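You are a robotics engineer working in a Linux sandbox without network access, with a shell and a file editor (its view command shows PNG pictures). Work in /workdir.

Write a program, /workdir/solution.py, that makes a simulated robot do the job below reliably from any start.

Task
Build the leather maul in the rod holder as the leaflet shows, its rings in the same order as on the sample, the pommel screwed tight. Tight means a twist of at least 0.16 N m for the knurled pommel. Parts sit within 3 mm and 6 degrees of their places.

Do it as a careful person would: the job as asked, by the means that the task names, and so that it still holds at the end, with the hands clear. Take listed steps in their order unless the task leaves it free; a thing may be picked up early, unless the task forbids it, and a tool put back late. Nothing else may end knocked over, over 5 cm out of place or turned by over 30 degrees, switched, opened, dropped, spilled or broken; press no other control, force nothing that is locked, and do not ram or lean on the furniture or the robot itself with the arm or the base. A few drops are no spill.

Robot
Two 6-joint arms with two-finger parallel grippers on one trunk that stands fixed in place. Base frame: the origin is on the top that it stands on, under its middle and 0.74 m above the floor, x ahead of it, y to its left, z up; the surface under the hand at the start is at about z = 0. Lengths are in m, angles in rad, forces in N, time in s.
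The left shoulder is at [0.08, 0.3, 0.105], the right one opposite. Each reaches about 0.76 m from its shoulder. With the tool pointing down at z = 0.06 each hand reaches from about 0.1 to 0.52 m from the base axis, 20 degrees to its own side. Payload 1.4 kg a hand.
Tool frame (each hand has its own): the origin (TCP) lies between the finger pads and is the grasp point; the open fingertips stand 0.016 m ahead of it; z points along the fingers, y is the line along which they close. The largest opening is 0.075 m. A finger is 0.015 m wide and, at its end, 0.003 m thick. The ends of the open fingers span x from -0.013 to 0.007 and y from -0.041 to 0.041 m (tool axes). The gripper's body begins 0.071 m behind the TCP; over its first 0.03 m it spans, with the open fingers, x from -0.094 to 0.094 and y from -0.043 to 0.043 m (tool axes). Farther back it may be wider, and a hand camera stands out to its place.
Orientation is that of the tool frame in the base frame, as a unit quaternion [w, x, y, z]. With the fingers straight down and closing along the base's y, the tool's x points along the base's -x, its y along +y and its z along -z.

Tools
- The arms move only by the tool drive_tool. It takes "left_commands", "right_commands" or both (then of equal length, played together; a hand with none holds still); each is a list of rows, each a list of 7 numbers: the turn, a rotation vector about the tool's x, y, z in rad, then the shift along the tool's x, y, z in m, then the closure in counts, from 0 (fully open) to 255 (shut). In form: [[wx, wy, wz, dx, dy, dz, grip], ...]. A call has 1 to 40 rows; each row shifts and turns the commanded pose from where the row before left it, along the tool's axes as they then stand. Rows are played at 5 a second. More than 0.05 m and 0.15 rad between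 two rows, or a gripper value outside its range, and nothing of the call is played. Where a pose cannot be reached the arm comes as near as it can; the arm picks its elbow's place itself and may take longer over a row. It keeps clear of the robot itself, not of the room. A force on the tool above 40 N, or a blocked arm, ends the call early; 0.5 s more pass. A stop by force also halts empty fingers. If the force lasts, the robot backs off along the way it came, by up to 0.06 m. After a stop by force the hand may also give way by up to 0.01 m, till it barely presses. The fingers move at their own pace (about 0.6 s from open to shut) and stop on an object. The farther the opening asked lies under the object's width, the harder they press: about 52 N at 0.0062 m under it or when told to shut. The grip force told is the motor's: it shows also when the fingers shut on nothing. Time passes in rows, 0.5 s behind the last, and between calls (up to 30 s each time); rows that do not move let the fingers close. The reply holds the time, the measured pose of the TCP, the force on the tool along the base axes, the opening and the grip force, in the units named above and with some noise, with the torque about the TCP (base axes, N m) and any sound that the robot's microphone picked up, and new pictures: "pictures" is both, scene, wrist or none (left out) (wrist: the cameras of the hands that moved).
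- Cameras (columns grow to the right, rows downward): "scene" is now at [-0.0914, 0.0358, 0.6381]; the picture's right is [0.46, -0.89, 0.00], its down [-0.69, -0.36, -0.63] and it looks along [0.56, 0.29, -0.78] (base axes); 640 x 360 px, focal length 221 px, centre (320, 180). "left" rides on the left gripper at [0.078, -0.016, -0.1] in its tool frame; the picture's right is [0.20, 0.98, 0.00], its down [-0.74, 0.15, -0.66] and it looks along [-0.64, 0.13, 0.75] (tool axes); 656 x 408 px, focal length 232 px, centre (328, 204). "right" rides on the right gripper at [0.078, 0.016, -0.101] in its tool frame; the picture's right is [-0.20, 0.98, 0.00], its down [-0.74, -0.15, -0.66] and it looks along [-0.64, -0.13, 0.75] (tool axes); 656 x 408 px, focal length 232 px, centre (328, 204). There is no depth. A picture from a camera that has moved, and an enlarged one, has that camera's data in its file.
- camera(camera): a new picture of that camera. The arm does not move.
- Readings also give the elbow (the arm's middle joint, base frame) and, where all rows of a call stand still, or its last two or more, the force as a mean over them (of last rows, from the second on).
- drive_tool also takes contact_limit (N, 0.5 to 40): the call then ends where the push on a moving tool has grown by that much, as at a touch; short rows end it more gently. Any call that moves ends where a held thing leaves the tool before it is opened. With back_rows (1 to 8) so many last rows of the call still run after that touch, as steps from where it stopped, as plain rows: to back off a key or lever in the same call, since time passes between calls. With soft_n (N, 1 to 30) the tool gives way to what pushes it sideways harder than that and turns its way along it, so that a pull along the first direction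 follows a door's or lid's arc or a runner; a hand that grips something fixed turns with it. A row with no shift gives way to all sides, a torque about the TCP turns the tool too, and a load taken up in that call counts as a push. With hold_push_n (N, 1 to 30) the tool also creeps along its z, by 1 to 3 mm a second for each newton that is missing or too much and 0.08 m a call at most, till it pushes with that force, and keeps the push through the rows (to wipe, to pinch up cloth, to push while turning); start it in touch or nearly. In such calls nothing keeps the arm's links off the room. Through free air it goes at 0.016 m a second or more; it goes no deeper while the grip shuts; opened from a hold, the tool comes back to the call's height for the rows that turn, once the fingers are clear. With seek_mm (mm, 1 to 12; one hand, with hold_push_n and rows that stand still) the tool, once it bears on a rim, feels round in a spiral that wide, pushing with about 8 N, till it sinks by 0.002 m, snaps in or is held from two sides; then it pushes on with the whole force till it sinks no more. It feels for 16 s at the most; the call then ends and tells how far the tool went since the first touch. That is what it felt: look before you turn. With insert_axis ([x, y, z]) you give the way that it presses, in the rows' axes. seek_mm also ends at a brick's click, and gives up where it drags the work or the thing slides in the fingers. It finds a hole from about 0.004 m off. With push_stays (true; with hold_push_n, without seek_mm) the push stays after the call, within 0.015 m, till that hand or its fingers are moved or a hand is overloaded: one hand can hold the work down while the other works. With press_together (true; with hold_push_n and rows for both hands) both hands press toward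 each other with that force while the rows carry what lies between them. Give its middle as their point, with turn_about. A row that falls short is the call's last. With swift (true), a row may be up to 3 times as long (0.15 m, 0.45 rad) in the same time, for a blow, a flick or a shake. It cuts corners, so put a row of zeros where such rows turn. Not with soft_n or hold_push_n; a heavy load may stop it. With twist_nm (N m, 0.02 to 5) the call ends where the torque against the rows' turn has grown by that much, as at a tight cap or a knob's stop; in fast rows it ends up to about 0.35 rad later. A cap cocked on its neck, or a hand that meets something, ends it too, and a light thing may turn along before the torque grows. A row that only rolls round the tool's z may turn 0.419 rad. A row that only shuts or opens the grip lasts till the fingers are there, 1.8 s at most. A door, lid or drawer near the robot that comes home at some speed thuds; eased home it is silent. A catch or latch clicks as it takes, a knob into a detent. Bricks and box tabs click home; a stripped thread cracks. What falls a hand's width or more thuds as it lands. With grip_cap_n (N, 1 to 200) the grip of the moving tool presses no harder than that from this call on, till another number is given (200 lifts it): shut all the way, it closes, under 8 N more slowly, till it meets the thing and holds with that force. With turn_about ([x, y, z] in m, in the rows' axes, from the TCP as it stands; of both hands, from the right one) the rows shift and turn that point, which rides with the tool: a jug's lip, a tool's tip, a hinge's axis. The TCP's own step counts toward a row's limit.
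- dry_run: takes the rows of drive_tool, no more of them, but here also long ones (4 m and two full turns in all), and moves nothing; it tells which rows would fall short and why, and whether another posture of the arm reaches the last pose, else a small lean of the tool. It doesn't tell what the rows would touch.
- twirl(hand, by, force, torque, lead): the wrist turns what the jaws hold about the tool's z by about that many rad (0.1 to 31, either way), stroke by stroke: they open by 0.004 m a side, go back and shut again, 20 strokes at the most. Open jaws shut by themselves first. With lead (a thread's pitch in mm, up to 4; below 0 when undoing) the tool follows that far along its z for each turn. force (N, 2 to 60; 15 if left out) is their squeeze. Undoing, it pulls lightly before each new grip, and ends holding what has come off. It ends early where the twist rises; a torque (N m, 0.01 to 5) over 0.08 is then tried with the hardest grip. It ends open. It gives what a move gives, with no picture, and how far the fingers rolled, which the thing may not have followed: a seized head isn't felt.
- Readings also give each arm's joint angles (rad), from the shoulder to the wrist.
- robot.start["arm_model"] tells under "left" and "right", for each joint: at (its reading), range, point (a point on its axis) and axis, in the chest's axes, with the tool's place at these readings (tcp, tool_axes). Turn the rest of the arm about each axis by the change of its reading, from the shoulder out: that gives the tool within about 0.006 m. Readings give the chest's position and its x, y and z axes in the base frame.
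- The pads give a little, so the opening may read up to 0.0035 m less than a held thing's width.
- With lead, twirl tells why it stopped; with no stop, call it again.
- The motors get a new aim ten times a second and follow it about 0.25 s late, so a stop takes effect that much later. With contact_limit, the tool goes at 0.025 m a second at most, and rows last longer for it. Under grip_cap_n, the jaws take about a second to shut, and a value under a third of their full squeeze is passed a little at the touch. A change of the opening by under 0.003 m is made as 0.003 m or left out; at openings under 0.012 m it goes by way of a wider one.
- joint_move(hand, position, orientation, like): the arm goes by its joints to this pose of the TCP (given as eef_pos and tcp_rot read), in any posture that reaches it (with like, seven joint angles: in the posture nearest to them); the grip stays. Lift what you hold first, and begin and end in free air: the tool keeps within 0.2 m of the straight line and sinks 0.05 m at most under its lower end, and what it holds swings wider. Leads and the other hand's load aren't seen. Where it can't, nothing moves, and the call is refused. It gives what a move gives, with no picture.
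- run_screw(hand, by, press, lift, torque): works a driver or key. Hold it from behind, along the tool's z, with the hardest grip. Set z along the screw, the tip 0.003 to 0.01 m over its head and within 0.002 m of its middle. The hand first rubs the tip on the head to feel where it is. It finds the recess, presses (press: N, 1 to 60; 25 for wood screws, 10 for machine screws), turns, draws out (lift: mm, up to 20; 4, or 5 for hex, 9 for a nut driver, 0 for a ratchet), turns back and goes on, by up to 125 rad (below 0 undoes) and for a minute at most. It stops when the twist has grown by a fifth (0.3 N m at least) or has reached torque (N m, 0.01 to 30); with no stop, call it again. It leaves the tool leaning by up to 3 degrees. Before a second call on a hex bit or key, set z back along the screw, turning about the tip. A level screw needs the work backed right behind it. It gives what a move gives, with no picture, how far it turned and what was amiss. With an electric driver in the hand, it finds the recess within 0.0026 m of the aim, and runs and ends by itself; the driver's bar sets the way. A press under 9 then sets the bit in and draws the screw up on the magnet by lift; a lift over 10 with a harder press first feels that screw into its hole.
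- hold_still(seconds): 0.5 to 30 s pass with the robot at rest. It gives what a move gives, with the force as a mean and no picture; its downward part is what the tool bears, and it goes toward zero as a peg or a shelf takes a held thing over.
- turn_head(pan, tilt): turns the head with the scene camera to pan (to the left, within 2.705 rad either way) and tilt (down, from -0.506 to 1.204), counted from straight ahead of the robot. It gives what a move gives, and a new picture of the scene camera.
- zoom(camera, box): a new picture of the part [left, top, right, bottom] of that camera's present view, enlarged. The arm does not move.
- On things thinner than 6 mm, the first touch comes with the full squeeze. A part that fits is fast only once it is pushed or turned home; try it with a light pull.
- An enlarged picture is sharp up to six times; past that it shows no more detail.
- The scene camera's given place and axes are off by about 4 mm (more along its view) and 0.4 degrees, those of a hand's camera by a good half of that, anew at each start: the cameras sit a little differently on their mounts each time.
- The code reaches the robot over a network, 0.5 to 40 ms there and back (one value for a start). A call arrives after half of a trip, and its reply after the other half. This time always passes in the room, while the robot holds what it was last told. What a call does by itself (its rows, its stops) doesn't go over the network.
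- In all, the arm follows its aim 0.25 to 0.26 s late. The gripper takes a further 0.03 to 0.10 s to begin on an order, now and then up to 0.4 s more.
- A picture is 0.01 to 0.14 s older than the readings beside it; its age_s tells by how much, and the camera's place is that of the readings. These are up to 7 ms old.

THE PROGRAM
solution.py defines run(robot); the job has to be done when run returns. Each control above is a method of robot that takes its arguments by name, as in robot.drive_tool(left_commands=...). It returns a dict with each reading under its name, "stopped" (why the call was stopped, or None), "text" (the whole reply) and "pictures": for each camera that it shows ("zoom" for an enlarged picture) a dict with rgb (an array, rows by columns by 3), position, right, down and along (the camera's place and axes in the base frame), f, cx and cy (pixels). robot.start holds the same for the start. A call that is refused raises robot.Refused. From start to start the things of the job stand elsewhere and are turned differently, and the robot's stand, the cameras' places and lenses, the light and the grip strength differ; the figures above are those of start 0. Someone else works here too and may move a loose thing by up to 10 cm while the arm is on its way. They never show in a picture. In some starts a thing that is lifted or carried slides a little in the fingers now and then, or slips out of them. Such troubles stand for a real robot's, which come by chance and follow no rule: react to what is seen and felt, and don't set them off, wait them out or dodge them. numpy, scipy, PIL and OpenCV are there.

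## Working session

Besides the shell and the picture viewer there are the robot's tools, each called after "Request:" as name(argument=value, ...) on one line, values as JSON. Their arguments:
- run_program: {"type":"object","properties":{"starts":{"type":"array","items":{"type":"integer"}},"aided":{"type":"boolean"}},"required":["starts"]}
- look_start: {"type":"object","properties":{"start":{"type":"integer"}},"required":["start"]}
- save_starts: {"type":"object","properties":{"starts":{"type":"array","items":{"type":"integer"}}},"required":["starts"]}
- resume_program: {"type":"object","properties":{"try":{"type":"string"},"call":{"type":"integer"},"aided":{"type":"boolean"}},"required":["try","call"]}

Start 0 reads:
time: 0.0
left_eef_pos: [0.3975, 0.2931, 0.1157]
left_tcp_rot: [-0.005, -0.002, 1.0, -0.007]
left_ft_force: [-0.6, -0.6, -0.7]
left_torque: [-0.04, -0.02, 0.04]
left_gripper_width: 0.0751
left_finger_force: 0.0
left_joint angles: [0.012, 0.438, 0.0, 1.326, 1.386, 1.557, 0.016]
left_elbow: [0.1921, 0.2982, 0.344]
right_eef_pos: [0.3064, -0.2938, 0.1242]
right_tcp_rot: [-0.007, 0.004, 1.0, 0.007]
right_ft_force: [0.6, 0.5, -0.1]
right_torque: [-0.01, 0.0, 0.0]
right_gripper_width: 0.0751
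right_finger_force: 0.0
right_joint angles: [0.012, 0.082, 0.0, 1.747, 1.328, 1.557, 0.021]
right_elbow: [0.101, -0.2989, 0.3678]
chest position: [-0.0001, -0.0, 0.1048]
chest axes: [[1.0, 0.0, 0.0], [0.0, 1.0, 0.0], [0.0, 0.0, 1.0]]
head pan, tilt: [0.482, 0.89]
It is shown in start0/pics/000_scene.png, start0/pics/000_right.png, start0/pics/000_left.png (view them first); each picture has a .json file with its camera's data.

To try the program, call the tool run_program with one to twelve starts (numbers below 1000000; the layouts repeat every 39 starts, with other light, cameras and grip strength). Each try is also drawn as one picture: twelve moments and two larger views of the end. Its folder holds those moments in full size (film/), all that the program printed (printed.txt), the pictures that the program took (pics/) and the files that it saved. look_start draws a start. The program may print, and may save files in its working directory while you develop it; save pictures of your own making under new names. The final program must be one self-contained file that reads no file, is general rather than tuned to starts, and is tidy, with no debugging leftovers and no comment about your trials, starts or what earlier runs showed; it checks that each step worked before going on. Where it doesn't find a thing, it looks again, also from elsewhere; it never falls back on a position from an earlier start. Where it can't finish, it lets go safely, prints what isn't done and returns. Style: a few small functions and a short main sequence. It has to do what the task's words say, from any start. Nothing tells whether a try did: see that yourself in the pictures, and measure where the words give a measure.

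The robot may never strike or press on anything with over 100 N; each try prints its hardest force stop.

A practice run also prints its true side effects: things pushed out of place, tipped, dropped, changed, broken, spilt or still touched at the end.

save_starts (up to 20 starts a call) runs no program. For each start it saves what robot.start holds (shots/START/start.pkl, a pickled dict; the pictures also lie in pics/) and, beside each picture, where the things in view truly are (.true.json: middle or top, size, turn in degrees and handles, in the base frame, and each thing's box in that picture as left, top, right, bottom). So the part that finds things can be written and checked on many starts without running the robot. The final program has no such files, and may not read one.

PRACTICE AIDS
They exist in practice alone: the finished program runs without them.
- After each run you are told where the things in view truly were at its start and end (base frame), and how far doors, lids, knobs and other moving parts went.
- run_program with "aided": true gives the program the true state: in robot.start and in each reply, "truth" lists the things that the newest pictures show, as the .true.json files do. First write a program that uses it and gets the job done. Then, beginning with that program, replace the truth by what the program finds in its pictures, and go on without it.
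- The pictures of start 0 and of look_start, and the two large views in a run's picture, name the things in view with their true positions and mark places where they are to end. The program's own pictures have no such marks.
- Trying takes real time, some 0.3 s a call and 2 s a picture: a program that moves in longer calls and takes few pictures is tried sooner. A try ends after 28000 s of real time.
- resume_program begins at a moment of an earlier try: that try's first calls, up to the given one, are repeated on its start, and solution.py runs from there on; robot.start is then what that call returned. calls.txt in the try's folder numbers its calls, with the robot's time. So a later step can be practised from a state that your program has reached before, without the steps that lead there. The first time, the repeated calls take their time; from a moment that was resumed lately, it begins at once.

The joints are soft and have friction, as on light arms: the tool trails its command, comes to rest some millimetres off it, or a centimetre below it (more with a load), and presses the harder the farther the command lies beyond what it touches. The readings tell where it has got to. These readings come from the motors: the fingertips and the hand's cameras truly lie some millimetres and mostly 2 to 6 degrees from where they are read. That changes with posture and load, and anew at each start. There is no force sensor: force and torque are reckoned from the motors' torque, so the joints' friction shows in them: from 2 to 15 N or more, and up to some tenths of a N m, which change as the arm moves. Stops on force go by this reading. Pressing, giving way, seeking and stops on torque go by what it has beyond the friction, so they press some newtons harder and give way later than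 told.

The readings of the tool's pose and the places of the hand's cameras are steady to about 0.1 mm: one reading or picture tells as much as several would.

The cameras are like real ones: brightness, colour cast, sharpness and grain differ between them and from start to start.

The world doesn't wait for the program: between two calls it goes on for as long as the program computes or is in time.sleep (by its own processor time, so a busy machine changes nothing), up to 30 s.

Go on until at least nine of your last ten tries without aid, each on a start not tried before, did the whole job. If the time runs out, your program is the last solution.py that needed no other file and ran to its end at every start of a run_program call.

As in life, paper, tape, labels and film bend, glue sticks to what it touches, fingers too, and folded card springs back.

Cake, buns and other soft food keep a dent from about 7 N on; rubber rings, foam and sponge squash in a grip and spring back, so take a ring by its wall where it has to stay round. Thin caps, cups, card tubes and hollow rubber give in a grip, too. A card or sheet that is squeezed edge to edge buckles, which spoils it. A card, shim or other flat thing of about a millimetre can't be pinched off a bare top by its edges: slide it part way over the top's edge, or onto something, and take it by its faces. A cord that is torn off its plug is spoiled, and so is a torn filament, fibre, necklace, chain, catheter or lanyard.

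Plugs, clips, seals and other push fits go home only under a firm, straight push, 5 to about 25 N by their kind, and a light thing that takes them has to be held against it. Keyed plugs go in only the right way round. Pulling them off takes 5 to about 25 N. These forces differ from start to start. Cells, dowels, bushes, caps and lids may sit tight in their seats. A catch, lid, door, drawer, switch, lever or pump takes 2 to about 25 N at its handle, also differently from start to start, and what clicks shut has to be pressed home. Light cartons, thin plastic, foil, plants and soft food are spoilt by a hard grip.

```bash
cd /workdir; ls -laR . | head -50; cat start0/pics/*.json; nproc; free -g; python3 -V
```

```text
.:
total 16
drwxr-xr-x  4 agent agent 4096 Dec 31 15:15 .
drwxr-xr-x 22 root  root  4096 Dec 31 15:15 ..
drwxr-xr-x  2 agent agent 4096 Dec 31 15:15 pics
drwxr-xr-x  3 agent agent 4096 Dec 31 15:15 start0

./pics:
total 8
drwxr-xr-x 2 agent agent 4096 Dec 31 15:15 .
drwxr-xr-x 4 agent agent 4096 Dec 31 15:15 ..

./start0:
total 12
drwxr-xr-x 3 agent agent 4096 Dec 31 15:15 .
drwxr-xr-x 4 agent agent 4096 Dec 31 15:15 ..
drwxr-xr-x 2 agent agent 4096 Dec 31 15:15 pics

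./start0/pics:
total 1056
drwxr-xr-x 2 agent agent   4096 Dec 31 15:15 .
drwxr-xr-x 3 agent agent   4096 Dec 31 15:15 ..
-rw-r--r-- 1 agent agent    199 Jan  1  1970 000_left.json
-rw-r--r-- 1 agent agent 383520 Jan  1  1970 000_left.png
-rw-r--r-- 1 agent agent    198 Jan  1  1970 000_right.json
-rw-r--r-- 1 agent agent 316339 Jan  1  1970 000_right.png
-rw-r--r-- 1 agent agent    199 Jan  1  1970 000_scene.json
-rw-r--r-- 1 agent agent 353958 Jan  1  1970 000_scene.png
{"position": [0.3205, 0.2785, 0.2173], "right": [-0.2054, 0.9786, -0.0111], "down": [0.7445, 0.1636, 0.6473], "along": [0.6354, 0.1247, -0.7621], "f": 231.8, "cx": 328.0, "cy": 204.0, "age_s": 0.096}{"position": [0.2297, -0.2784, 0.2255], "right": [0.2126, 0.9771, 0.0112], "down": [0.7461, -0.1697, 0.6439], "along": [0.631, -0.1285, -0.765], "f": 231.8, "cx": 328.0, "cy": 204.0, "age_s": 0.098}{"position": [-0.0914, 0.0358, 0.6381], "right": [0.4629, -0.8864, 0.0], "down": [-0.6889, -0.3598, -0.6293], "along": [0.5578, 0.2913, -0.7771], "f": 221.4, "cx": 320.0, "cy": 180.0, "age_s": 0.096}2
               total        used        free      shared  buff/cache   available
Mem:               3           0           3           0           0           3
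Swap:              0           0           0
Python 3.13.15
```

View /workdir/start0/pics/000_scene.png

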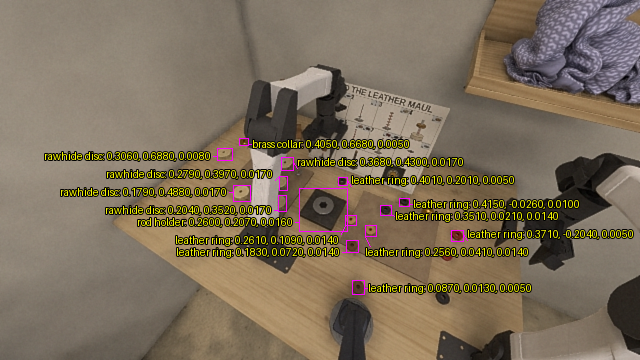

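View /workdir/start0/pics/000_right.png

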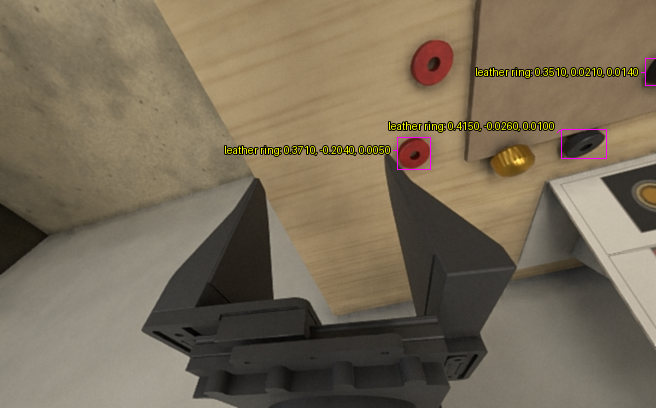

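View /workdir/start0/pics/000_left.png

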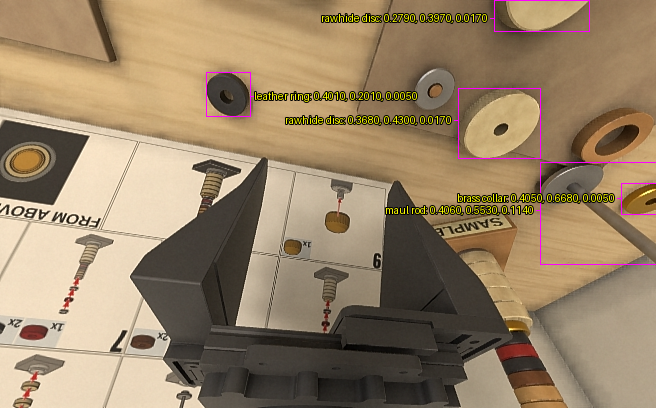

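Request:
save_starts(starts=[0,1,2,3,4,5,6,7,8,9,10,11,12,13,14,15,16,17,18,19])

```text
shots/0: start.pkl, pics/000_scene.true.json, pics/000_right.true.json, pics/000_left.true.json
shots/1: start.pkl, pics/000_scene.true.json, pics/000_right.true.json, pics/000_left.true.json
shots/2: start.pkl, pics/000_scene.true.json, pics/000_right.true.json, pics/000_left.true.json
shots/3: start.pkl, pics/000_scene.true.json, pics/000_right.true.json, pics/000_left.true.json
shots/4: start.pkl, pics/000_scene.true.json, pics/000_right.true.json, pics/000_left.true.json
shots/5: start.pkl, pics/000_scene.true.json, pics/000_right.true.json, pics/000_left.true.json
shots/6: start.pkl, pics/000_scene.true.json, pics/000_right.true.json, pics/000_left.true.json
shots/7: start.pkl, pics/000_scene.true.json, pics/000_right.true.json, pics/000_left.true.json
shots/8: start.pkl, pics/000_scene.true.json, pics/000_right.true.json, pics/000_left.true.json
shots/9: start.pkl, pics/000_scene.true.json, pics/000_right.true.json, pics/000_left.true.json
shots/10: start.pkl, pics/000_scene.true.json, pics/000_right.true.json, pics/000_left.true.json
shots/11: start.pkl, pics/000_scene.true.json, pics/000_right.true.json, pics/000_left.true.json
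shots/12: start.pkl, pics/000_scene.true.json, pics/000_right.true.json, pics/000_left.true.json
shots/13: start.pkl, pics/000_scene.true.json, pics/000_right.true.json, pics/000_left.true.json
shots/14: start.pkl, pics/000_scene.true.json, pics/000_right.true.json, pics/000_left.true.json
shots/15: start.pkl, pics/000_scene.true.json, pics/000_right.true.json, pics/000_left.true.json
shots/16: start.pkl, pics/000_scene.true.json, pics/000_right.true.json, pics/000_left.true.json
shots/17: start.pkl, pics/000_scene.true.json, pics/000_right.true.json, pics/000_left.true.json
shots/18: start.pkl, pics/000_scene.true.json, pics/000_right.true.json, pics/000_left.true.json
shots/19: start.pkl, pics/000_scene.true.json, pics/000_right.true.json, pics/000_left.true.json
```

Request:
look_start(start=1)

```text
time: 0.0
left_eef_pos: [0.3982, 0.2935, 0.1156]
left_tcp_rot: [-0.003, -0.005, 1.0, -0.008]
left_ft_force: [-0.6, -0.5, 0.4]
left_torque: [0.01, -0.02, -0.01]
left_gripper_width: 0.075
left_finger_force: 0.0
left_joint angles: [0.009, 0.436, 0.0, 1.33, 1.382, 1.555, 0.019]
left_elbow: [0.192, 0.2989, 0.344]
right_eef_pos: [0.3985, -0.2939, 0.1226]
right_tcp_rot: [-0.007, 0.003, 1.0, 0.007]
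right_ft_force: [-0.2, -0.2, -0.5]
right_torque: [0.01, 0.01, -0.03]
right_gripper_width: 0.075
right_finger_force: 0.1
right_joint angles: [0.009, 0.449, 0.0, 1.286, 1.421, 1.557, 0.014]
right_elbow: [0.194, -0.299, 0.343]
chest position: [-0.0001, 0.0001, 0.1051]
chest axes: [[1.0, 0.0, 0.0], [0.0, 1.0, 0.0], [0.0, 0.0, 1.0]]
head pan, tilt: [-0.182, 1.038]
pictures: runs/002_start1/pics/000_scene.png, runs/002_start1/pics/000_right.png, runs/002_start1/pics/000_left.png
```

```bash
cd /workdir; ls -R shots/0 runs; cat shots/0/pics/000_scene.true.json; echo; cat shots/0/pics/000_left.true.json; python3 -c "
import pickle
s=pickle.load(open('shots/0/start.pkl','rb'))
for k,v in s.items():
    if k=='pictures': print({c:{kk:(vv.shape if hasattr(vv,'shape') else vv) for kk,vv in p.items()} for c,p in v.items()})
    else: print(k,repr(v))
"; pip list 2>/dev/null
```

```text
runs:
002_start1

runs/002_start1:
pics

runs/002_start1/pics:
000_left.json
000_left.png
000_right.json
000_right.png
000_scene.json
000_scene.png

shots/0:
pics
start.pkl

shots/0/pics:
000_left.json
000_left.png
000_left.true.json
000_right.json
000_right.png
000_right.true.json
000_scene.json
000_scene.png
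000_scene.true.json
{"time_s": 0.0, "things": [{"name": "rod holder", "centre": [0.26, 0.207, 0.016], "size": [0.12, 0.12, 0.032], "yaw": -90.0, "tilt": 0, "foot_top_z": [0.0, 0.032], "box": [299, 188, 347, 231]}, {"name": "maul rod", "centre": [0.406, 0.553, 0.114], "size": [0.052, 0.052, 0.228], "yaw": 74.0, "tilt": 0, "foot_top_z": [0.0, 0.228]}, {"name": "rawhide disc", "centre": [0.306, 0.688, 0.008], "size": [0.056, 0.056, 0.016], "yaw": -53.0, "tilt": 0, "foot_top_z": [0.0, 0.016], "box": [217, 148, 232, 160]}, {"name": "rawhide disc", "centre": [0.179, 0.488, 0.017], "size": [0.056, 0.056, 0.016], "yaw": 72.0, "tilt": 0, "foot_top_z": [0.009, 0.025], "box": [233, 185, 250, 201]}, {"name": "rawhide disc", "centre": [0.204, 0.352, 0.017], "size": [0.056, 0.056, 0.016], "yaw": -90.0, "tilt": 0, "foot_top_z": [0.009, 0.025], "box": [278, 195, 286, 211]}, {"name": "rawhide disc", "centre": [0.368, 0.43, 0.017], "size": [0.056, 0.056, 0.016], "yaw": -68.0, "tilt": 0, "foot_top_z": [0.009, 0.025], "box": [281, 157, 293, 170]}, {"name": "rawhide disc", "centre": [0.279, 0.397, 0.017], "size": [0.056, 0.056, 0.016], "yaw": -90.0, "tilt": 0, "foot_top_z": [0.009, 0.025], "box": [279, 176, 287, 190]}, {"name": "brass collar", "centre": [0.405, 0.668, 0.005], "size": [0.042, 0.042, 0.009], "yaw": 9.0, "tilt": 0, "foot_top_z": [0.0, 0.009], "box": [239, 138, 248, 145]}, {"name": "leather ring", "centre": [0.351, 0.021, 0.014], "size": [0.033, 0.033, 0.01], "yaw": -107.0, "tilt": 0, "foot_top_z": [0.009, 0.02], "box": [380, 205, 391, 215]}, {"name": "leather ring", "centre": [0.371, -0.204, 0.005], "size": [0.033, 0.033, 0.01], "yaw": 164.0, "tilt": 0, "foot_top_z": [0.0, 0.011], "box": [451, 230, 463, 241]}, {"name": "leather ring", "centre": [0.401, 0.201, 0.005], "size": [0.033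, 0.033, 0.01], "yaw": 174.0, "tilt": 0, "foot_top_z": [0.0, 0.011], "box": [338, 177, 347, 185]}, {"name": "leather ring", "centre": [0.087, 0.013, 0.005], "size": [0.033, 0.033, 0.01], "yaw": -20.0, "tilt": 0, "foot_top_z": [0.0, 0.011], "box": [352, 280, 364, 294]}, {"name": "leather ring", "centre": [0.261, 0.109, 0.014], "size": [0.033, 0.033, 0.01], "yaw": -169.0, "tilt": 0, "foot_top_z": [0.009, 0.02], "box": [345, 215, 356, 225]}, {"name": "leather ring", "centre": [0.256, 0.041, 0.014], "size": [0.033, 0.033, 0.01], "yaw": -61.0, "tilt": 0, "foot_top_z": [0.009, 0.02], "box": [365, 225, 376, 236]}, {"name": "leather ring", "centre": [0.183, 0.072, 0.014], "size": [0.033, 0.033, 0.01], "yaw": -146.0, "tilt": 0, "foot_top_z": [0.009, 0.02], "box": [346, 240, 358, 252]}, {"name": "leather ring", "centre": [0.415, -0.026, 0.01], "size": [0.033, 0.033, 0.01], "yaw": 170.0, "tilt": 17, "foot_top_z": [-0.001, 0.02], "box": [399, 198, 409, 206]}]}
{"time_s": 0.0, "things": [{"name": "rod holder", "centre": [0.26, 0.207, 0.016], "size": [0.12, 0.12, 0.032], "yaw": -90.0, "tilt": 0, "foot_top_z": [0.0, 0.032]}, {"name": "maul rod", "centre": [0.406, 0.553, 0.114], "size": [0.052, 0.052, 0.228], "yaw": 74.0, "tilt": 0, "foot_top_z": [0.0, 0.228], "box": [540, 162, 656, 264]}, {"name": "rawhide disc", "centre": [0.306, 0.688, 0.008], "size": [0.056, 0.056, 0.016], "yaw": -53.0, "tilt": 0, "foot_top_z": [0.0, 0.016]}, {"name": "rawhide disc", "centre": [0.179, 0.488, 0.017], "size": [0.056, 0.056, 0.016], "yaw": 72.0, "tilt": 0, "foot_top_z": [0.009, 0.025]}, {"name": "rawhide disc", "centre": [0.204, 0.352, 0.017], "size": [0.056, 0.056, 0.016], "yaw": -90.0, "tilt": 0, "foot_top_z": [0.009, 0.025]}, {"name": "rawhide disc", "centre": [0.368, 0.43, 0.017], "size": [0.056, 0.056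, 0.016], "yaw": -68.0, "tilt": 0, "foot_top_z": [0.009, 0.025], "box": [458, 88, 540, 158]}, {"name": "rawhide disc", "centre": [0.279, 0.397, 0.017], "size": [0.056, 0.056, 0.016], "yaw": -90.0, "tilt": 0, "foot_top_z": [0.009, 0.025], "box": [494, 0, 589, 31]}, {"name": "brass collar", "centre": [0.405, 0.668, 0.005], "size": [0.042, 0.042, 0.009], "yaw": 9.0, "tilt": 0, "foot_top_z": [0.0, 0.009], "box": [621, 183, 656, 214]}, {"name": "leather ring", "centre": [0.351, 0.021, 0.014], "size": [0.033, 0.033, 0.01], "yaw": -107.0, "tilt": 0, "foot_top_z": [0.009, 0.02]}, {"name": "leather ring", "centre": [0.371, -0.204, 0.005], "size": [0.033, 0.033, 0.01], "yaw": 164.0, "tilt": 0, "foot_top_z": [0.0, 0.011]}, {"name": "leather ring", "centre": [0.401, 0.201, 0.005], "size": [0.033, 0.033, 0.01], "yaw": 174.0, "tilt": 0, "foot_top_z": [0.0, 0.011], "box": [206, 72, 250, 116]}, {"name": "leather ring", "centre": [0.087, 0.013, 0.005], "size": [0.033, 0.033, 0.01], "yaw": -20.0, "tilt": 0, "foot_top_z": [0.0, 0.011]}, {"name": "leather ring", "centre": [0.261, 0.109, 0.014], "size": [0.033, 0.033, 0.01], "yaw": -169.0, "tilt": 0, "foot_top_z": [0.009, 0.02]}, {"name": "leather ring", "centre": [0.256, 0.041, 0.014], "size": [0.033, 0.033, 0.01], "yaw": -61.0, "tilt": 0, "foot_top_z": [0.009, 0.02]}, {"name": "leather ring", "centre": [0.183, 0.072, 0.014], "size": [0.033, 0.033, 0.01], "yaw": -146.0, "tilt": 0, "foot_top_z": [0.009, 0.02]}, {"name": "leather ring", "centre": [0.415, -0.026, 0.01], "size": [0.033, 0.033, 0.01], "yaw": 170.0, "tilt": 17, "foot_top_z": [-0.001, 0.02]}]}stopped None
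text 'time: 0.0\nleft_eef_pos: [0.3975, 0.2931, 0.1157]\nleft_tcp_rot: [-0.005, -0.002, 1.0, -0.007]\nleft_ft_force: [-0.6, -0.6, -0.7]\nleft_torque: [-0.04, -0.02, 0.04]\nleft_gripper_width: 0.0751\nleft_finger_force: 0.0\nleft_joint angles: [0.012, 0.438, 0.0, 1.326, 1.386, 1.557, 0.016]\nleft_elbow: [0.1921, 0.2982, 0.344]\nright_eef_pos: [0.3064, -0.2938, 0.1242]\nright_tcp_rot: [-0.007, 0.004, 1.0, 0.007]\nright_ft_force: [0.6, 0.5, -0.1]\nright_torque: [-0.01, 0.0, 0.0]\nright_gripper_width: 0.0751\nright_finger_force: 0.0\nright_joint angles: [0.012, 0.082, 0.0, 1.747, 1.328, 1.557, 0.021]\nright_elbow: [0.101, -0.2989, 0.3678]\nchest position: [-0.0001, -0.0, 0.1048]\nchest axes: [[1.0, 0.0, 0.0], [0.0, 1.0, 0.0], [0.0, 0.0, 1.0]]\nhead pan, tilt: [0.482, 0.89]'
time 0.0
left_eef_pos [0.3975, 0.2931, 0.1157]
left_tcp_rot [-0.005, -0.002, 1.0, -0.007]
left_ft_force [-0.6, -0.6, -0.7]
left_torque [-0.04, -0.02, 0.04]
left_gripper_width 0.0751
left_finger_force 0.0
left_joint angles [0.012, 0.438, 0.0, 1.326, 1.386, 1.557, 0.016]
left_elbow [0.1921, 0.2982, 0.344]
right_eef_pos [0.3064, -0.2938, 0.1242]
right_tcp_rot [-0.007, 0.004, 1.0, 0.007]
right_ft_force [0.6, 0.5, -0.1]
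right_torque [-0.01, 0.0, 0.0]
right_gripper_width 0.0751
right_finger_force 0.0
right_joint angles [0.012, 0.082, 0.0, 1.747, 1.328, 1.557, 0.021]
right_elbow [0.101, -0.2989, 0.3678]
chest position [-0.0001, -0.0, 0.1048]
chest axes [[1.0, 0.0, 0.0], [0.0, 1.0, 0.0], [0.0, 0.0, 1.0]]
head pan, tilt [0.482, 0.89]
{'scene': {'position': (3,), 'right': (3,), 'down': (3,), 'along': (3,), 'f': 221.4, 'cx': 320.0, 'cy': 180.0, 'age_s': 0.096, 'rgb': (360, 640, 3)}, 'right': {'position': (3,), 'right': (3,), 'down': (3,), 'along': (3,), 'f': 231.8, 'cx': 328.0, 'cy': 204.0, 'age_s': 0.098, 'rgb': (408, 656, 3)}, 'left': {'position': (3,), 'right': (3,), 'down': (3,), 'along': (3,), 'f': 231.8, 'cx': 328.0, 'cy': 204.0, 'age_s': 0.096, 'rgb': (408, 656, 3)}}
arm_model {'left': {'at': [0.01204, 0.43808, 0.0, 1.32732, 1.38597, 1.55701, 0.01518], 'range': [[-2.58309, 3.01942], [-1.53589, 2.05949], [0.0, 0.0], [0.03491, 3.05433], [-1.53589, 1.53589], [0.03491, 3.10669], [-2.05949, 2.05949]], 'point': [[0.06, 0.3, -0.0409], [0.08, 0.2997, 0.0], [0.08, 0.2997, 0.0], [0.192, 0.2984, 0.2391], [0.4439, 0.2953, 0.2506], [0.4827, 0.2949, 0.1762], [0.4429, 0.2949, 0.1413]], 'axis': [[0.0, 0.0, -1.0], [0.0121, 0.9999, 0.0], [0.0, 0.0, 0.0], [0.0121, 0.9999, 0.0], [0.0121, 0.9999, 0.0], [0.9999, -0.0121, -0.0098], [0.01, 0.0136, 0.9999]], 'slides': [False, False, False, False, False, False, False], 'tcp': [0.3976, 0.293, 0.0108], 'tool_axes': [[-0.9999, -0.0031, 0.01], [-0.0032, 0.9999, -0.0136], [-0.01, -0.0136, -0.9999]]}, 'right': {'at': [0.01169, 0.08151, 0.0, 1.74673, 1.32732, 1.55631, 0.02025], 'range': [[-2.58309, 3.01942], [-1.53589, 2.05949], [0.0, 0.0], [0.03491, 3.05433], [-1.53589, 1.53589], [0.03491, 3.10669], [-2.05949, 2.05949]], 'point': [[0.06, -0.3, -0.0409], [0.08, -0.2997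, 0.0], [0.08, -0.2997, 0.0], [0.1015, -0.2995, 0.2632], [0.3537, -0.2965, 0.2588], [0.3921, -0.2961, 0.1843], [0.3521, -0.2961, 0.1495]], 'axis': [[0.0, 0.0, 1.0], [-0.0117, 0.9999, 0.0], [0.0, 0.0, 0.0], [-0.0117, 0.9999, 0.0], [-0.0117, 0.9999, 0.0], [-0.9998, -0.0117, 0.014], [-0.0142, 0.0143, -0.9998]], 'slides': [False, False, False, False, False, False, False], 'tcp': [0.3063, -0.2938, 0.0192], 'tool_axes': [[-0.9999, 0.0086, 0.0143], [0.0088, 0.9999, 0.0142], [-0.0142, 0.0143, -0.9998]]}}
```

View /workdir/runs/002_start1/pics/000_scene.png

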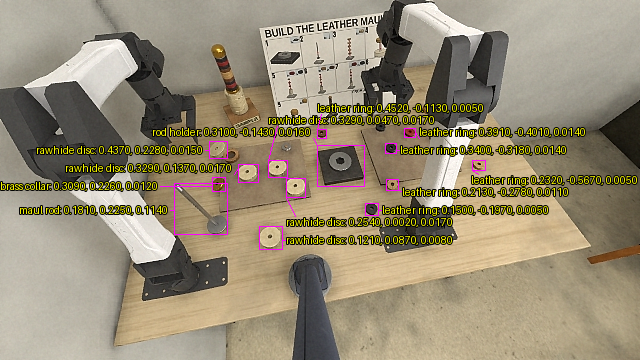

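Request:
save_starts(starts=[20,21,22,23,24,25,26,27,28,29,30,31,32,33,34,35,36,37,38])

```text
shots/20: start.pkl, pics/000_scene.true.json, pics/000_right.true.json, pics/000_left.true.json
shots/21: start.pkl, pics/000_scene.true.json, pics/000_right.true.json, pics/000_left.true.json
shots/22: start.pkl, pics/000_scene.true.json, pics/000_right.true.json, pics/000_left.true.json
shots/23: start.pkl, pics/000_scene.true.json, pics/000_right.true.json, pics/000_left.true.json
shots/24: start.pkl, pics/000_scene.true.json, pics/000_right.true.json, pics/000_left.true.json
shots/25: start.pkl, pics/000_scene.true.json, pics/000_right.true.json, pics/000_left.true.json
shots/26: start.pkl, pics/000_scene.true.json, pics/000_right.true.json, pics/000_left.true.json
shots/27: start.pkl, pics/000_scene.true.json, pics/000_right.true.json, pics/000_left.true.json
shots/28: start.pkl, pics/000_scene.true.json, pics/000_right.true.json, pics/000_left.true.json
shots/29: start.pkl, pics/000_scene.true.json, pics/000_right.true.json, pics/000_left.true.json
shots/30: start.pkl, pics/000_scene.true.json, pics/000_right.true.json, pics/000_left.true.json
shots/31: start.pkl, pics/000_scene.true.json, pics/000_right.true.json, pics/000_left.true.json
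shots/32: start.pkl, pics/000_scene.true.json, pics/000_right.true.json, pics/000_left.true.json
shots/33: start.pkl, pics/000_scene.true.json, pics/000_right.true.json, pics/000_left.true.json
shots/34: start.pkl, pics/000_scene.true.json, pics/000_right.true.json, pics/000_left.true.json
shots/35: start.pkl, pics/000_scene.true.json, pics/000_right.true.json, pics/000_left.true.json
shots/36: start.pkl, pics/000_scene.true.json, pics/000_right.true.json, pics/000_left.true.json
shots/37: start.pkl, pics/000_scene.true.json, pics/000_right.true.json, pics/000_left.true.json
shots/38: start.pkl, pics/000_scene.true.json, pics/000_right.true.json, pics/000_left.true.json
```

```bash
cd /workdir; mkdir -p dev; cat > dev/truth.py <<'E'
import json,pickle,sys
def truth(i):
    out=[]
    for c in ['scene','left','right']:
        for t in json.load(open(f'/workdir/shots/{i}/pics/000_{c}.true.json'))['things']:
            if not any(t['centre']==o['centre'] for o in out): out.append(t)
    return out
if __name__=='__main__':
  for i in range(39):
    s=pickle.load(open(f'/workdir/shots/{i}/start.pkl','rb'))
    T=truth(i)
    print(i,s['head pan, tilt'],s['pictures']['scene']['position'],s['left_eef_pos'],s['right_eef_pos'])
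    from collections import Counter
    d={}
    for t in T: d.setdefault(t['name'],[]).append(t)
    for k,v in d.items():
        print('   ',k,v[0]['size'],len(v),' '.join('(%.2f,%.2f,%.3f%s)'%(*t['centre'],' T%d'%t['tilt'] if t['tilt'] else '') for t in v))
E
python3 dev/truth.py | head -150; python3 -c "
import importlib
for m in ['numpy','scipy','cv2','PIL','sklearn','torch','matplotlib','skimage','numba','mujoco']:
    try: print(m,importlib.import_module(m).__version__)
    except Exception as e: print(m,'no')
"; which gcc g++ cc
cat > solution.py <<'E'
import numpy as np
from PIL import Image
def run(robot):
    s=robot.start
    print(s['head pan, tilt'])
    for pan,tilt in [(s['head pan, tilt'][0],0.75)]:
        r=robot.turn_head(pan=pan,tilt=tilt)
        print(r['text'])
    for box in [[240,30,440,200],[260,60,340,130],[320,60,400,130],[260,120,340,190],[320,120,400,190],[170,70,290,190]]:
        r=robot.zoom(camera='scene',box=box)
        p=r['pictures']['zoom']
        print({k:(v.shape if k=='rgb' else v) for k,v in p.items()})
E
```

```text
0 [0.482, 0.89] [-0.0914  0.0358  0.6381] [0.3975, 0.2931, 0.1157] [0.3064, -0.2938, 0.1242]
    rod holder [0.12, 0.12, 0.032] 1 (0.26,0.21,0.016)
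    maul rod [0.052, 0.052, 0.228] 1 (0.41,0.55,0.114)
    rawhide disc [0.056, 0.056, 0.016] 5 (0.31,0.69,0.008) (0.18,0.49,0.017) (0.20,0.35,0.017) (0.37,0.43,0.017) (0.28,0.40,0.017)
    brass collar [0.042, 0.042, 0.009] 1 (0.41,0.67,0.005)
    leather ring [0.033, 0.033, 0.01] 8 (0.35,0.02,0.014) (0.37,-0.20,0.005) (0.40,0.20,0.005) (0.09,0.01,0.005) (0.26,0.11,0.014) (0.26,0.04,0.014) (0.18,0.07,0.014) (0.41,-0.03,0.010 T17)
1 [-0.182, 1.038] [-0.0924 -0.0124  0.6268] [0.3982, 0.2935, 0.1156] [0.3985, -0.2939, 0.1226]
    rod holder [0.12, 0.12, 0.032] 1 (0.31,-0.14,0.016)
    maul rod [0.052, 0.052, 0.228] 1 (0.18,0.23,0.114)
    rawhide disc [0.056, 0.056, 0.016] 5 (0.44,0.23,0.015 T16) (0.12,0.09,0.008) (0.25,0.00,0.017) (0.33,0.14,0.017) (0.33,0.05,0.017)
    brass collar [0.042, 0.042, 0.009] 1 (0.31,0.23,0.012 T23)
    leather ring [0.033, 0.033, 0.01] 8 (0.34,-0.32,0.014) (0.34,-0.55,0.005) (0.15,-0.20,0.005) (0.45,-0.11,0.005) (0.23,-0.57,0.005) (0.21,-0.28,0.011 T25) (0.35,-0.47,0.014) (0.39,-0.40,0.014)
2 [0.276, 0.983] [-0.0913  0.0194  0.6319] [0.3989, 0.2928, 0.1224] [0.3054, -0.2944, 0.1237]
    rod holder [0.12, 0.12, 0.032] 1 (0.31,0.16,0.016)
    maul rod [0.052, 0.052, 0.228] 1 (0.40,0.49,0.125)
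    rawhide disc [0.056, 0.056, 0.016] 5 (0.28,0.52,0.017) (0.29,0.43,0.017) (0.16,-0.03,0.008) (0.49,0.64,0.008) (0.33,0.35,0.017)
    brass collar [0.042, 0.042, 0.009] 1 (0.40,0.42,0.014)
    leather ring [0.033, 0.033, 0.01] 8 (0.11,-0.11,0.005) (0.34,0.03,0.014) (0.25,-0.20,0.014) (0.41,0.11,0.005) (0.44,0.22,0.005) (0.50,-0.18,0.005) (0.29,-0.12,0.014) (0.17,-0.11,0.005)
3 [0.344, 0.981] [-0.0927  0.0242  0.6321] [0.398, 0.2938, 0.1146] [0.3066, -0.294, 0.1236]
    rod holder [0.12, 0.12, 0.032] 1 (0.31,0.11,0.016)
    maul rod [0.052, 0.052, 0.228] 1 (0.56,0.34,0.018 T95)
    rawhide disc [0.056, 0.056, 0.016] 5 (0.27,0.40,0.017) (0.43,0.57,0.008) (0.42,-0.01,0.017) (0.32,0.56,0.008) (0.33,0.30,0.017)
    brass collar [0.042, 0.042, 0.009] 1 (0.55,0.56,0.005)
    leather ring [0.033, 0.033, 0.01] 8 (0.31,-0.17,0.014) (0.25,-0.31,0.005) (0.41,-0.18,0.014) (0.51,-0.22,0.005) (0.12,0.11,0.005) (0.32,-0.10,0.014) (0.29,0.01,0.012 T27) (0.26,-0.25,0.014)
4 [0.354, 0.972] [-0.0925  0.0251  0.6328] [0.3986, 0.2928, 0.1151] [0.3065, -0.2942, 0.1235]
    rod holder [0.12, 0.12, 0.032] 1 (0.31,0.16,0.016)
    maul rod [0.052, 0.052, 0.228] 1 (0.45,0.54,0.114)
    rawhide disc [0.056, 0.056, 0.016] 4 (0.12,0.42,0.008) (0.25,0.30,0.017) (0.39,0.67,0.008) (0.33,0.35,0.017)
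    brass collar [0.042, 0.042, 0.009] 1 (0.46,0.45,0.009 T13)
    leather ring [0.033, 0.033, 0.01] 9 (0.45,0.03,0.014) (0.45,-0.07,0.014) (0.41,0.11,0.005) (0.24,-0.10,0.014) (0.20,0.09,0.005) (0.49,-0.15,0.005) (0.41,-0.27,0.005) (0.11,-0.03,0.005) (0.30,-0.12,0.014)
5 [0.513, 1.051] [-0.1016  0.0329  0.6272] [0.3973, 0.2923, 0.1155] [0.3063, -0.2942, 0.1243]
    rod holder [0.12, 0.12, 0.032] 1 (0.26,0.21,0.016)
    maul rod [0.052, 0.052, 0.228] 1 (0.26,0.53,0.123)
    rawhide disc [0.056, 0.056, 0.016] 5 (0.17,0.64,0.008) (0.13,0.49,0.008) (0.20,0.35,0.017) (0.41,0.48,0.013 T11) (0.28,0.40,0.017)
    brass collar [0.042, 0.042, 0.009] 1 (0.38,0.62,0.005)
    leather ring [0.033, 0.033, 0.01] 8 (0.09,0.05,0.005) (0.32,-0.04,0.014) (0.24,-0.21,0.005) (0.37,0.14,0.005) (0.15,-0.10,0.005) (0.10,0.13,0.005) (0.22,0.11,0.012 T31) (0.11,-0.03,0.005)
6 [0.305, 1.011] [-0.0935  0.021   0.6301] [0.3977, 0.2925, 0.1154] [0.3059, -0.2937, 0.124]
    rod holder [0.12, 0.12, 0.032] 1 (0.31,0.16,0.016)
    maul rod [0.052, 0.052, 0.228] 1 (0.42,0.55,0.114)
    rawhide disc [0.056, 0.056, 0.016] 4 (0.13,0.50,0.008) (0.25,0.30,0.017) (0.33,0.51,0.017) (0.33,0.35,0.017)
    brass collar [0.042, 0.042, 0.009] 1 (0.47,0.43,0.005)
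    leather ring [0.033, 0.033, 0.01] 9 (0.44,-0.03,0.013 T31) (0.45,0.06,0.010 T21) (0.22,-0.25,0.005) (0.15,0.10,0.005) (0.12,-0.02,0.005) (0.33,-0.13,0.014) (0.19,-0.12,0.005) (0.47,-0.16,0.005) (0.30,-0.25,0.005)
7 [0.079, 0.944] [-0.0865  0.0058  0.6348] [0.3986, 0.293, 0.1107] [0.3065, -0.2953, 0.1238]
    rod holder [0.12, 0.12, 0.032] 1 (0.31,0.11,0.016)
    maul rod [0.052, 0.052, 0.228] 1 (0.58,0.50,0.016 T96)
    rawhide disc [0.056, 0.056, 0.016] 4 (0.43,0.35,0.017) (0.25,0.25,0.017) (0.34,0.51,0.008) (0.33,0.30,0.017)
    brass collar [0.042, 0.042, 0.009] 1 (0.19,0.55,0.005)
    leather ring [0.033, 0.033, 0.01] 9 (0.32,-0.20,0.014) (0.47,0.02,0.010 T18) (0.23,-0.32,0.005) (0.42,-0.23,0.014) (0.23,-0.17,0.013 T31) (0.38,-0.32,0.005) (0.19,-0.10,0.005) (0.25,0.00,0.014) (0.14,-0.01,0.005)
8 [0.295, 1.007] [-0.0932  0.0202  0.6302] [0.3984, 0.2933, 0.1228] [0.3062, -0.2945, 0.1239]
    rod holder [0.12, 0.12, 0.032] 1 (0.31,0.06,0.016)
    maul rod [0.052, 0.052, 0.228] 1 (0.39,0.48,0.114)
    rawhide disc [0.056, 0.056, 0.016] 5 (0.30,0.39,0.017) (0.20,0.36,0.013 T10) (0.25,0.20,0.017) (0.55,0.50,0.008) (0.33,0.25,0.017)
    brass collar [0.042, 0.042, 0.009] 1 (0.48,0.28,0.005)
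    leather ring [0.033, 0.033, 0.01] 8 (0.17,-0.03,0.005) (0.35,-0.35,0.005) (0.27,-0.35,0.005) (0.43,-0.04,0.014) (0.29,-0.19,0.014) (0.28,-0.13,0.014) (0.26,-0.25,0.014) (0.18,-0.20,0.005)
9 [0.45, 0.885] [-0.0905  0.0335  0.6392] [0.3981, 0.2931, 0.1189] [0.3071, -0.294, 0.1246]
    rod holder [0.12, 0.12, 0.032] 1 (0.31,0.16,0.016)
    maul rod [0.052, 0.052, 0.228] 1 (0.36,0.56,0.114)
    rawhide disc [0.056, 0.056, 0.016] 4 (0.25,0.48,0.017) (0.25,0.30,0.017) (0.30,0.66,0.008) (0.33,0.35,0.017)
    brass collar [0.042, 0.042, 0.009] 1 (0.45,0.39,0.011 T18)
    leather ring [0.033, 0.033, 0.01] 9 (0.17,0.07,0.005) (0.49,-0.14,0.005) (0.38,0.01,0.014) (0.32,0.04,0.014) (0.42,-0.25,0.005) (0.24,-0.26,0.005) (0.36,-0.18,0.014) (0.34,-0.05,0.014) (0.31,-0.26,0.005)
10 [0.436, 0.848] [-0.0883  0.0333  0.6421] [0.3981, 0.2931, 0.1152] [0.3064, -0.2938, 0.124]
    rod holder [0.12, 0.12, 0.032] 1 (0.31,0.16,0.016)
    maul rod [0.052, 0.052, 0.228] 1 (0.46,0.30,0.016 T96)
    rawhide disc [0.056, 0.056, 0.016] 4 (0.31,0.60,0.008) (0.25,0.30,0.017) (0.33,0.44,0.017) (0.33,0.35,0.017)
    brass collar [0.042, 0.042, 0.009] 1 (0.44,0.62,0.005)
    leather ring [0.033, 0.033, 0.01] 9 (0.28,-0.09,0.014) (0.42,0.04,0.014) (0.14,0.13,0.005) (0.37,-0.06,0.014) (0.36,-0.24,0.005) (0.17,0.03,0.005) (0.50,-0.17,0.005) (0.40,0.09,0.005) (0.25,-0.18,0.014)
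11 [0.11, 0.909] [-0.0847  0.0083  0.6374] [0.3979, 0.2937, 0.1163] [0.3066, -0.2936, 0.124]
    rod holder [0.12, 0.12, 0.032] 1 (0.31,0.11,0.016)
    maul rod [0.052, 0.052, 0.228] 1 (0.42,0.50,0.114)
    rawhide disc [0.056, 0.056, 0.016] 5 (0.21,0.46,0.015 T17) (0.25,0.34,0.017) (0.25,0.25,0.017) (0.40,0.35,0.017) (0.33,0.30,0.017)
    brass collar [0.042, 0.042, 0.009] 1 (0.49,0.40,0.005)
    leather ring [0.033, 0.033, 0.01] 8 (0.14,-0.12,0.005) (0.27,0.01,0.014) (0.34,-0.29,0.005) (0.42,-0.26,0.013 T32) (0.23,-0.16,0.014) (0.31,-0.07,0.014) (0.14,0.10,0.005) (0.43,0.07,0.005)
12 [0.412, 0.93] [-0.0917  0.0298  0.6358] [0.3984, 0.2926, 0.1155] [0.3061, -0.294, 0.1236]
    rod holder [0.12, 0.12, 0.032] 1 (0.31,0.16,0.016)
    maul rod [0.052, 0.052, 0.228] 1 (0.36,0.57,0.114)
    rawhide disc [0.056, 0.056, 0.016] 4 (0.33,0.45,0.017) (0.25,0.30,0.017) (0.42,0.37,0.017) (0.33,0.35,0.017)
    brass collar [0.042, 0.042, 0.009] 1 (0.27,0.57,0.005)
    leather ring [0.033, 0.033, 0.01] 9 (0.11,0.10,0.005) (0.15,0.02,0.005) (0.25,-0.13,0.014) (0.33,-0.13,0.014) (0.29,-0.27,0.005) (0.41,-0.05,0.014) (0.18,-0.06,0.005) (0.45,0.12,0.005) (0.49,-0.15,0.005)
13 [0.401, 1.077] [-0.0999  0.0254  0.6256] [0.3976, 0.2934, 0.1152] [0.3059, -0.2941, 0.1238]
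    rod holder [0.12, 0.12, 0.032] 1 (0.31,0.16,0.016)
    maul rod [0.052, 0.052, 0.228] 1 (0.24,0.58,0.114)
    rawhide disc [0.056, 0.056, 0.016] 4 (0.37,0.58,0.008) (0.43,0.42,0.017) (0.25,0.30,0.017) (0.33,0.35,0.017)
    brass collar [0.042, 0.042, 0.009] 1 (0.55,0.65,0.005)
    leather ring [0.033, 0.033, 0.01] 9 (0.16,-0.09,0.005) (0.42,-0.14,0.014) (0.22,0.04,0.012 T30) (0.27,-0.03,0.014) (0.14,-0.18,0.005) (0.44,-0.06,0.014) (0.28,-0.26,0.005) (0.38,-0.05,0.014) (0.41,0.04,0.014)
14 [-0.152, 1.0] [-0.0904 -0.0106  0.6308] [0.3882, 0.2194, 0.1139] [0.3882, -0.2197, 0.1223]
    rod holder [0.12, 0.12, 0.032] 1 (0.31,-0.04,0.016)
    maul rod [0.052, 0.052, 0.228] 1 (0.47,0.34,0.114)
    rawhide disc [0.056, 0.056, 0.016] 5 (0.36,0.44,0.008) (0.14,0.16,0.008) (0.25,0.10,0.017) (0.33,0.27,0.017) (0.33,0.15,0.017)
    brass collar [0.042, 0.042, 0.009] 1 (0.43,0.18,0.014)
    leather ring [0.033, 0.033, 0.01] 8 (0.45,-0.04,0.005) (0.45,-0.18,0.012 T28) (0.43,-0.32,0.014) (0.42,-0.40,0.014) (0.23,-0.14,0.011 T25) (0.15,-0.14,0.005) (0.32,-0.14,0.012 T29) (0.15,-0.30,0.005)
15 [0.25, 0.956] [-0.0893  0.018   0.6339] [0.399, 0.2932, 0.1169] [0.3069, -0.2943, 0.1246]
    rod holder [0.12, 0.12, 0.032] 1 (0.31,0.16,0.016)
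    maul rod [0.052, 0.052, 0.228] 1 (0.32,0.47,0.123)
    rawhide disc [0.056, 0.056, 0.016] 5 (0.23,0.47,0.017) (0.28,0.62,0.008) (0.25,0.30,0.017) (0.52,0.55,0.008) (0.33,0.35,0.017)
    brass collar [0.042, 0.042, 0.009] 1 (0.38,0.63,0.005)
    leather ring [0.033, 0.033, 0.01] 8 (0.14,-0.02,0.005) (0.17,-0.22,0.005) (0.23,-0.11,0.014) (0.28,-0.03,0.014) (0.45,-0.06,0.012 T29) (0.39,-0.07,0.014) (0.42,0.10,0.005) (0.49,-0.14,0.005)
16 [0.365, 1.101] [-0.1006  0.0227  0.624 ] [0.3991, 0.293, 0.1122] [0.3068, -0.2942, 0.1237]
    rod holder [0.12, 0.12, 0.032] 1 (0.26,0.21,0.016)
    maul rod [0.052, 0.052, 0.228] 1 (0.32,0.59,0.114)
    rawhide disc [0.056, 0.056, 0.016] 5 (0.16,0.47,0.015 T16) (0.46,0.62,0.008) (0.20,0.35,0.017) (0.28,0.49,0.017) (0.28,0.40,0.017)
    brass collar [0.042, 0.042, 0.009] 1 (0.42,0.45,0.005)
    leather ring [0.033, 0.033, 0.01] 8 (0.37,0.09,0.014) (0.42,0.18,0.005) (0.26,-0.21,0.005) (0.28,-0.12,0.014) (0.39,0.03,0.014) (0.21,0.07,0.014) (0.43,-0.09,0.005) (0.20,0.01,0.014)
17 [0.126, 0.918] [-0.0854  0.0094  0.6366] [0.3971, 0.2929, 0.1154] [0.306, -0.2945, 0.1231]
    rod holder [0.12, 0.12, 0.032] 1 (0.31,0.16,0.016)
    maul rod [0.052, 0.052, 0.228] 1 (0.33,0.43,0.123)
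    rawhide disc [0.056, 0.056, 0.016] 5 (0.43,0.60,0.008) (0.19,0.35,0.008) (0.15,0.06,0.008) (0.32,0.61,0.008) (0.33,0.35,0.017)
    brass collar [0.042, 0.042, 0.009] 1 (0.47,0.43,0.005)
    leather ring [0.033, 0.033, 0.01] 8 (0.44,0.11,0.005) (0.45,0.18,0.005) (0.26,-0.06,0.014) (0.10,-0.03,0.005) (0.12,-0.13,0.005) (0.18,-0.26,0.005) (0.28,-0.27,0.005) (0.45,-0.09,0.010 T19)
18 [0.319, 0.991] [-0.0927  0.0223  0.6314] [0.3981, 0.2929, 0.1149] [0.3055, -0.294, 0.1235]
    rod holder [0.12, 0.12, 0.032] 1 (0.31,0.16,0.016)
    maul rod [0.052, 0.052, 0.228] 1 (0.41,0.63,0.016 T96)
    rawhide disc [0.056, 0.056, 0.016] 5 (0.25,0.50,0.017) (0.23,0.38,0.017) (0.25,0.30,0.017) (0.41,0.37,0.017) (0.33,0.35,0.017)
    brass collar [0.042, 0.042, 0.009] 1 (0.37,0.66,0.005)
    leather ring [0.033, 0.033, 0.01] 8 (0.43,0.13,0.005) (0.15,0.10,0.005) (0.38,0.04,0.014) (0.34,-0.04,0.014) (0.48,-0.15,0.005) (0.23,-0.19,0.014) (0.10,0.02,0.005) (0.42,-0.01,0.014)
19 [0.387, 0.894] [-0.089   0.0289  0.6385] [0.3976, 0.2929, 0.1139] [0.307, -0.2945, 0.1243]
    rod holder [0.12, 0.12, 0.032] 1 (0.31,0.11,0.016)
    maul rod [0.052, 0.052, 0.228] 1 (0.17,0.46,0.114)
    rawhide disc [0.056, 0.056, 0.016] 5 (0.48,0.55,0.008) (0.25,0.34,0.017) (0.25,0.25,0.017) (0.43,0.35,0.017) (0.33,0.30,0.017)
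    brass collar [0.042, 0.042, 0.009] 1 (0.35,0.54,0.005)
    leather ring [0.033, 0.033, 0.01] 8 (0.38,-0.32,0.005) (0.26,-0.19,0.014) (0.40,-0.24,0.014) (0.47,-0.30,0.005) (0.33,-0.06,0.014) (0.32,-0.29,0.005) (0.49,-0.20,0.005) (0.16,-0.09,0.005)
20 [0.382, 1.058] [-0.0983  0.0248  0.6267] [0.3952, 0.2938, 0.1174] [0.3067, -0.2948, 0.1237]
    rod holder [0.12, 0.12, 0.032] 1 (0.26,0.21,0.016)
    maul rod [0.052, 0.052, 0.228] 1 (0.32,0.62,0.114)
    rawhide disc [0.056, 0.056, 0.016] 5 (0.20,0.58,0.015 T15) (0.13,0.46,0.008) (0.20,0.35,0.017) (0.45,0.45,0.008) (0.28,0.40,0.017)
    brass collar [0.042, 0.042, 0.009] 1 (0.44,0.56,0.005)
    leather ring [0.033, 0.033, 0.01] 8 (0.18,0.03,0.014) (0.37,0.06,0.014) (0.43,-0.09,0.005) (0.03,0.11,0.005) (0.39,-0.02,0.014) (0.40,-0.18,0.005) (0.34,-0.20,0.005) (0.32,0.03,0.014)
21 [0.162, 1.056] [-0.0941  0.0108  0.627 ] [0.3976, 0.2927, 0.1156] [0.3056, -0.2939, 0.1239]
    rod holder [0.12, 0.12, 0.032] 1 (0.31,0.16,0.016)
    maul rod [0.052, 0.052, 0.228] 1 (0.26,0.39,0.123)
    rawhide disc [0.056, 0.056, 0.016] 4 (0.49,0.62,0.008) (0.25,0.30,0.017) (0.34,0.68,0.008) (0.33,0.35,0.017)
    brass collar [0.042, 0.042, 0.009] 1 (0.29,0.49,0.014)
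    leather ring [0.033, 0.033, 0.01] 9 (0.51,-0.24,0.005) (0.22,-0.12,0.013 T33) (0.18,0.10,0.005) (0.14,0.03,0.005) (0.27,-0.02,0.014) (0.26,-0.20,0.014) (0.42,0.03,0.014) (0.51,-0.14,0.005) (0.34,-0.01,0.014)
22 [-0.007, 1.018] [-9.070e-02 -4.000e-04  6.295e-01] [0.3889, 0.2205, 0.1246] [0.3981, -0.2933, 0.1169]
    rod holder [0.12, 0.12, 0.032] 1 (0.31,-0.04,0.016)
    maul rod [0.052, 0.052, 0.228] 1 (0.18,0.32,0.114)
    rawhide disc [0.056, 0.056, 0.016] 5 (0.47,0.41,0.008) (0.15,0.15,0.008) (0.25,0.10,0.017) (0.47,0.32,0.008) (0.33,0.15,0.017)
    brass collar [0.042, 0.042, 0.009] 1 (0.43,0.23,0.014)
    leather ring [0.033, 0.033, 0.01] 8 (0.42,-0.22,0.014) (0.26,-0.40,0.014) (0.45,-0.46,0.005) (0.36,-0.15,0.014) (0.18,-0.17,0.005) (0.50,-0.36,0.005) (0.08,-0.16,0.005) (0.33,-0.25,0.014)
23 [0.248, 0.948] [-0.0888  0.018   0.6344] [0.3981, 0.2929, 0.1091] [0.3066, -0.2939, 0.1241]
    rod holder [0.12, 0.12, 0.032] 1 (0.31,0.21,0.016)
    maul rod [0.052, 0.052, 0.228] 1 (0.45,0.60,0.114)
    rawhide disc [0.056, 0.056, 0.016] 5 (0.42,0.47,0.017) (0.26,0.53,0.017) (0.25,0.35,0.017) (0.30,0.67,0.008) (0.33,0.40,0.017)
    brass collar [0.042, 0.042, 0.009] 1 (0.14,0.44,0.005)
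    leather ring [0.033, 0.033, 0.01] 8 (0.29,-0.22,0.005) (0.27,-0.13,0.014) (0.21,0.12,0.005) (0.26,-0.07,0.014) (0.13,0.03,0.005) (0.49,-0.14,0.005) (0.34,0.09,0.014) (0.41,-0.02,0.014)
24 [0.143, 0.983] [-0.0893  0.0102  0.632 ] [0.3985, 0.2932, 0.1161] [0.3071, -0.294, 0.1243]
    rod holder [0.12, 0.12, 0.032] 1 (0.31,0.16,0.016)
    maul rod [0.052, 0.052, 0.228] 1 (0.42,0.58,0.114)
    rawhide disc [0.056, 0.056, 0.016] 4 (0.48,0.43,0.008) (0.17,0.07,0.008) (0.23,0.58,0.008) (0.33,0.35,0.017)
    brass collar [0.042, 0.042, 0.009] 1 (0.34,0.63,0.005)
    leather ring [0.033, 0.033, 0.01] 9 (0.13,-0.04,0.005) (0.42,-0.09,0.014) (0.51,-0.12,0.005) (0.29,-0.01,0.014) (0.38,0.02,0.014) (0.33,-0.25,0.005) (0.11,-0.15,0.005) (0.28,-0.13,0.014) (0.43,-0.27,0.005)
numpy 2.3.5
scipy 1.16.1
cv2 4.12.0
PIL 12.3.0
sklearn no
torch no
matplotlib no
skimage no
numba no
mujoco 3.10.0which: no gcc in (/usr/local/sbin:/usr/local/bin:/usr/sbin:/usr/bin:/sbin:/bin)
which: no g++ in (/usr/local/sbin:/usr/local/bin:/usr/sbin:/usr/bin:/sbin:/bin)
which: no cc in (/usr/local/sbin:/usr/local/bin:/usr/sbin:/usr/bin:/sbin:/bin)
```

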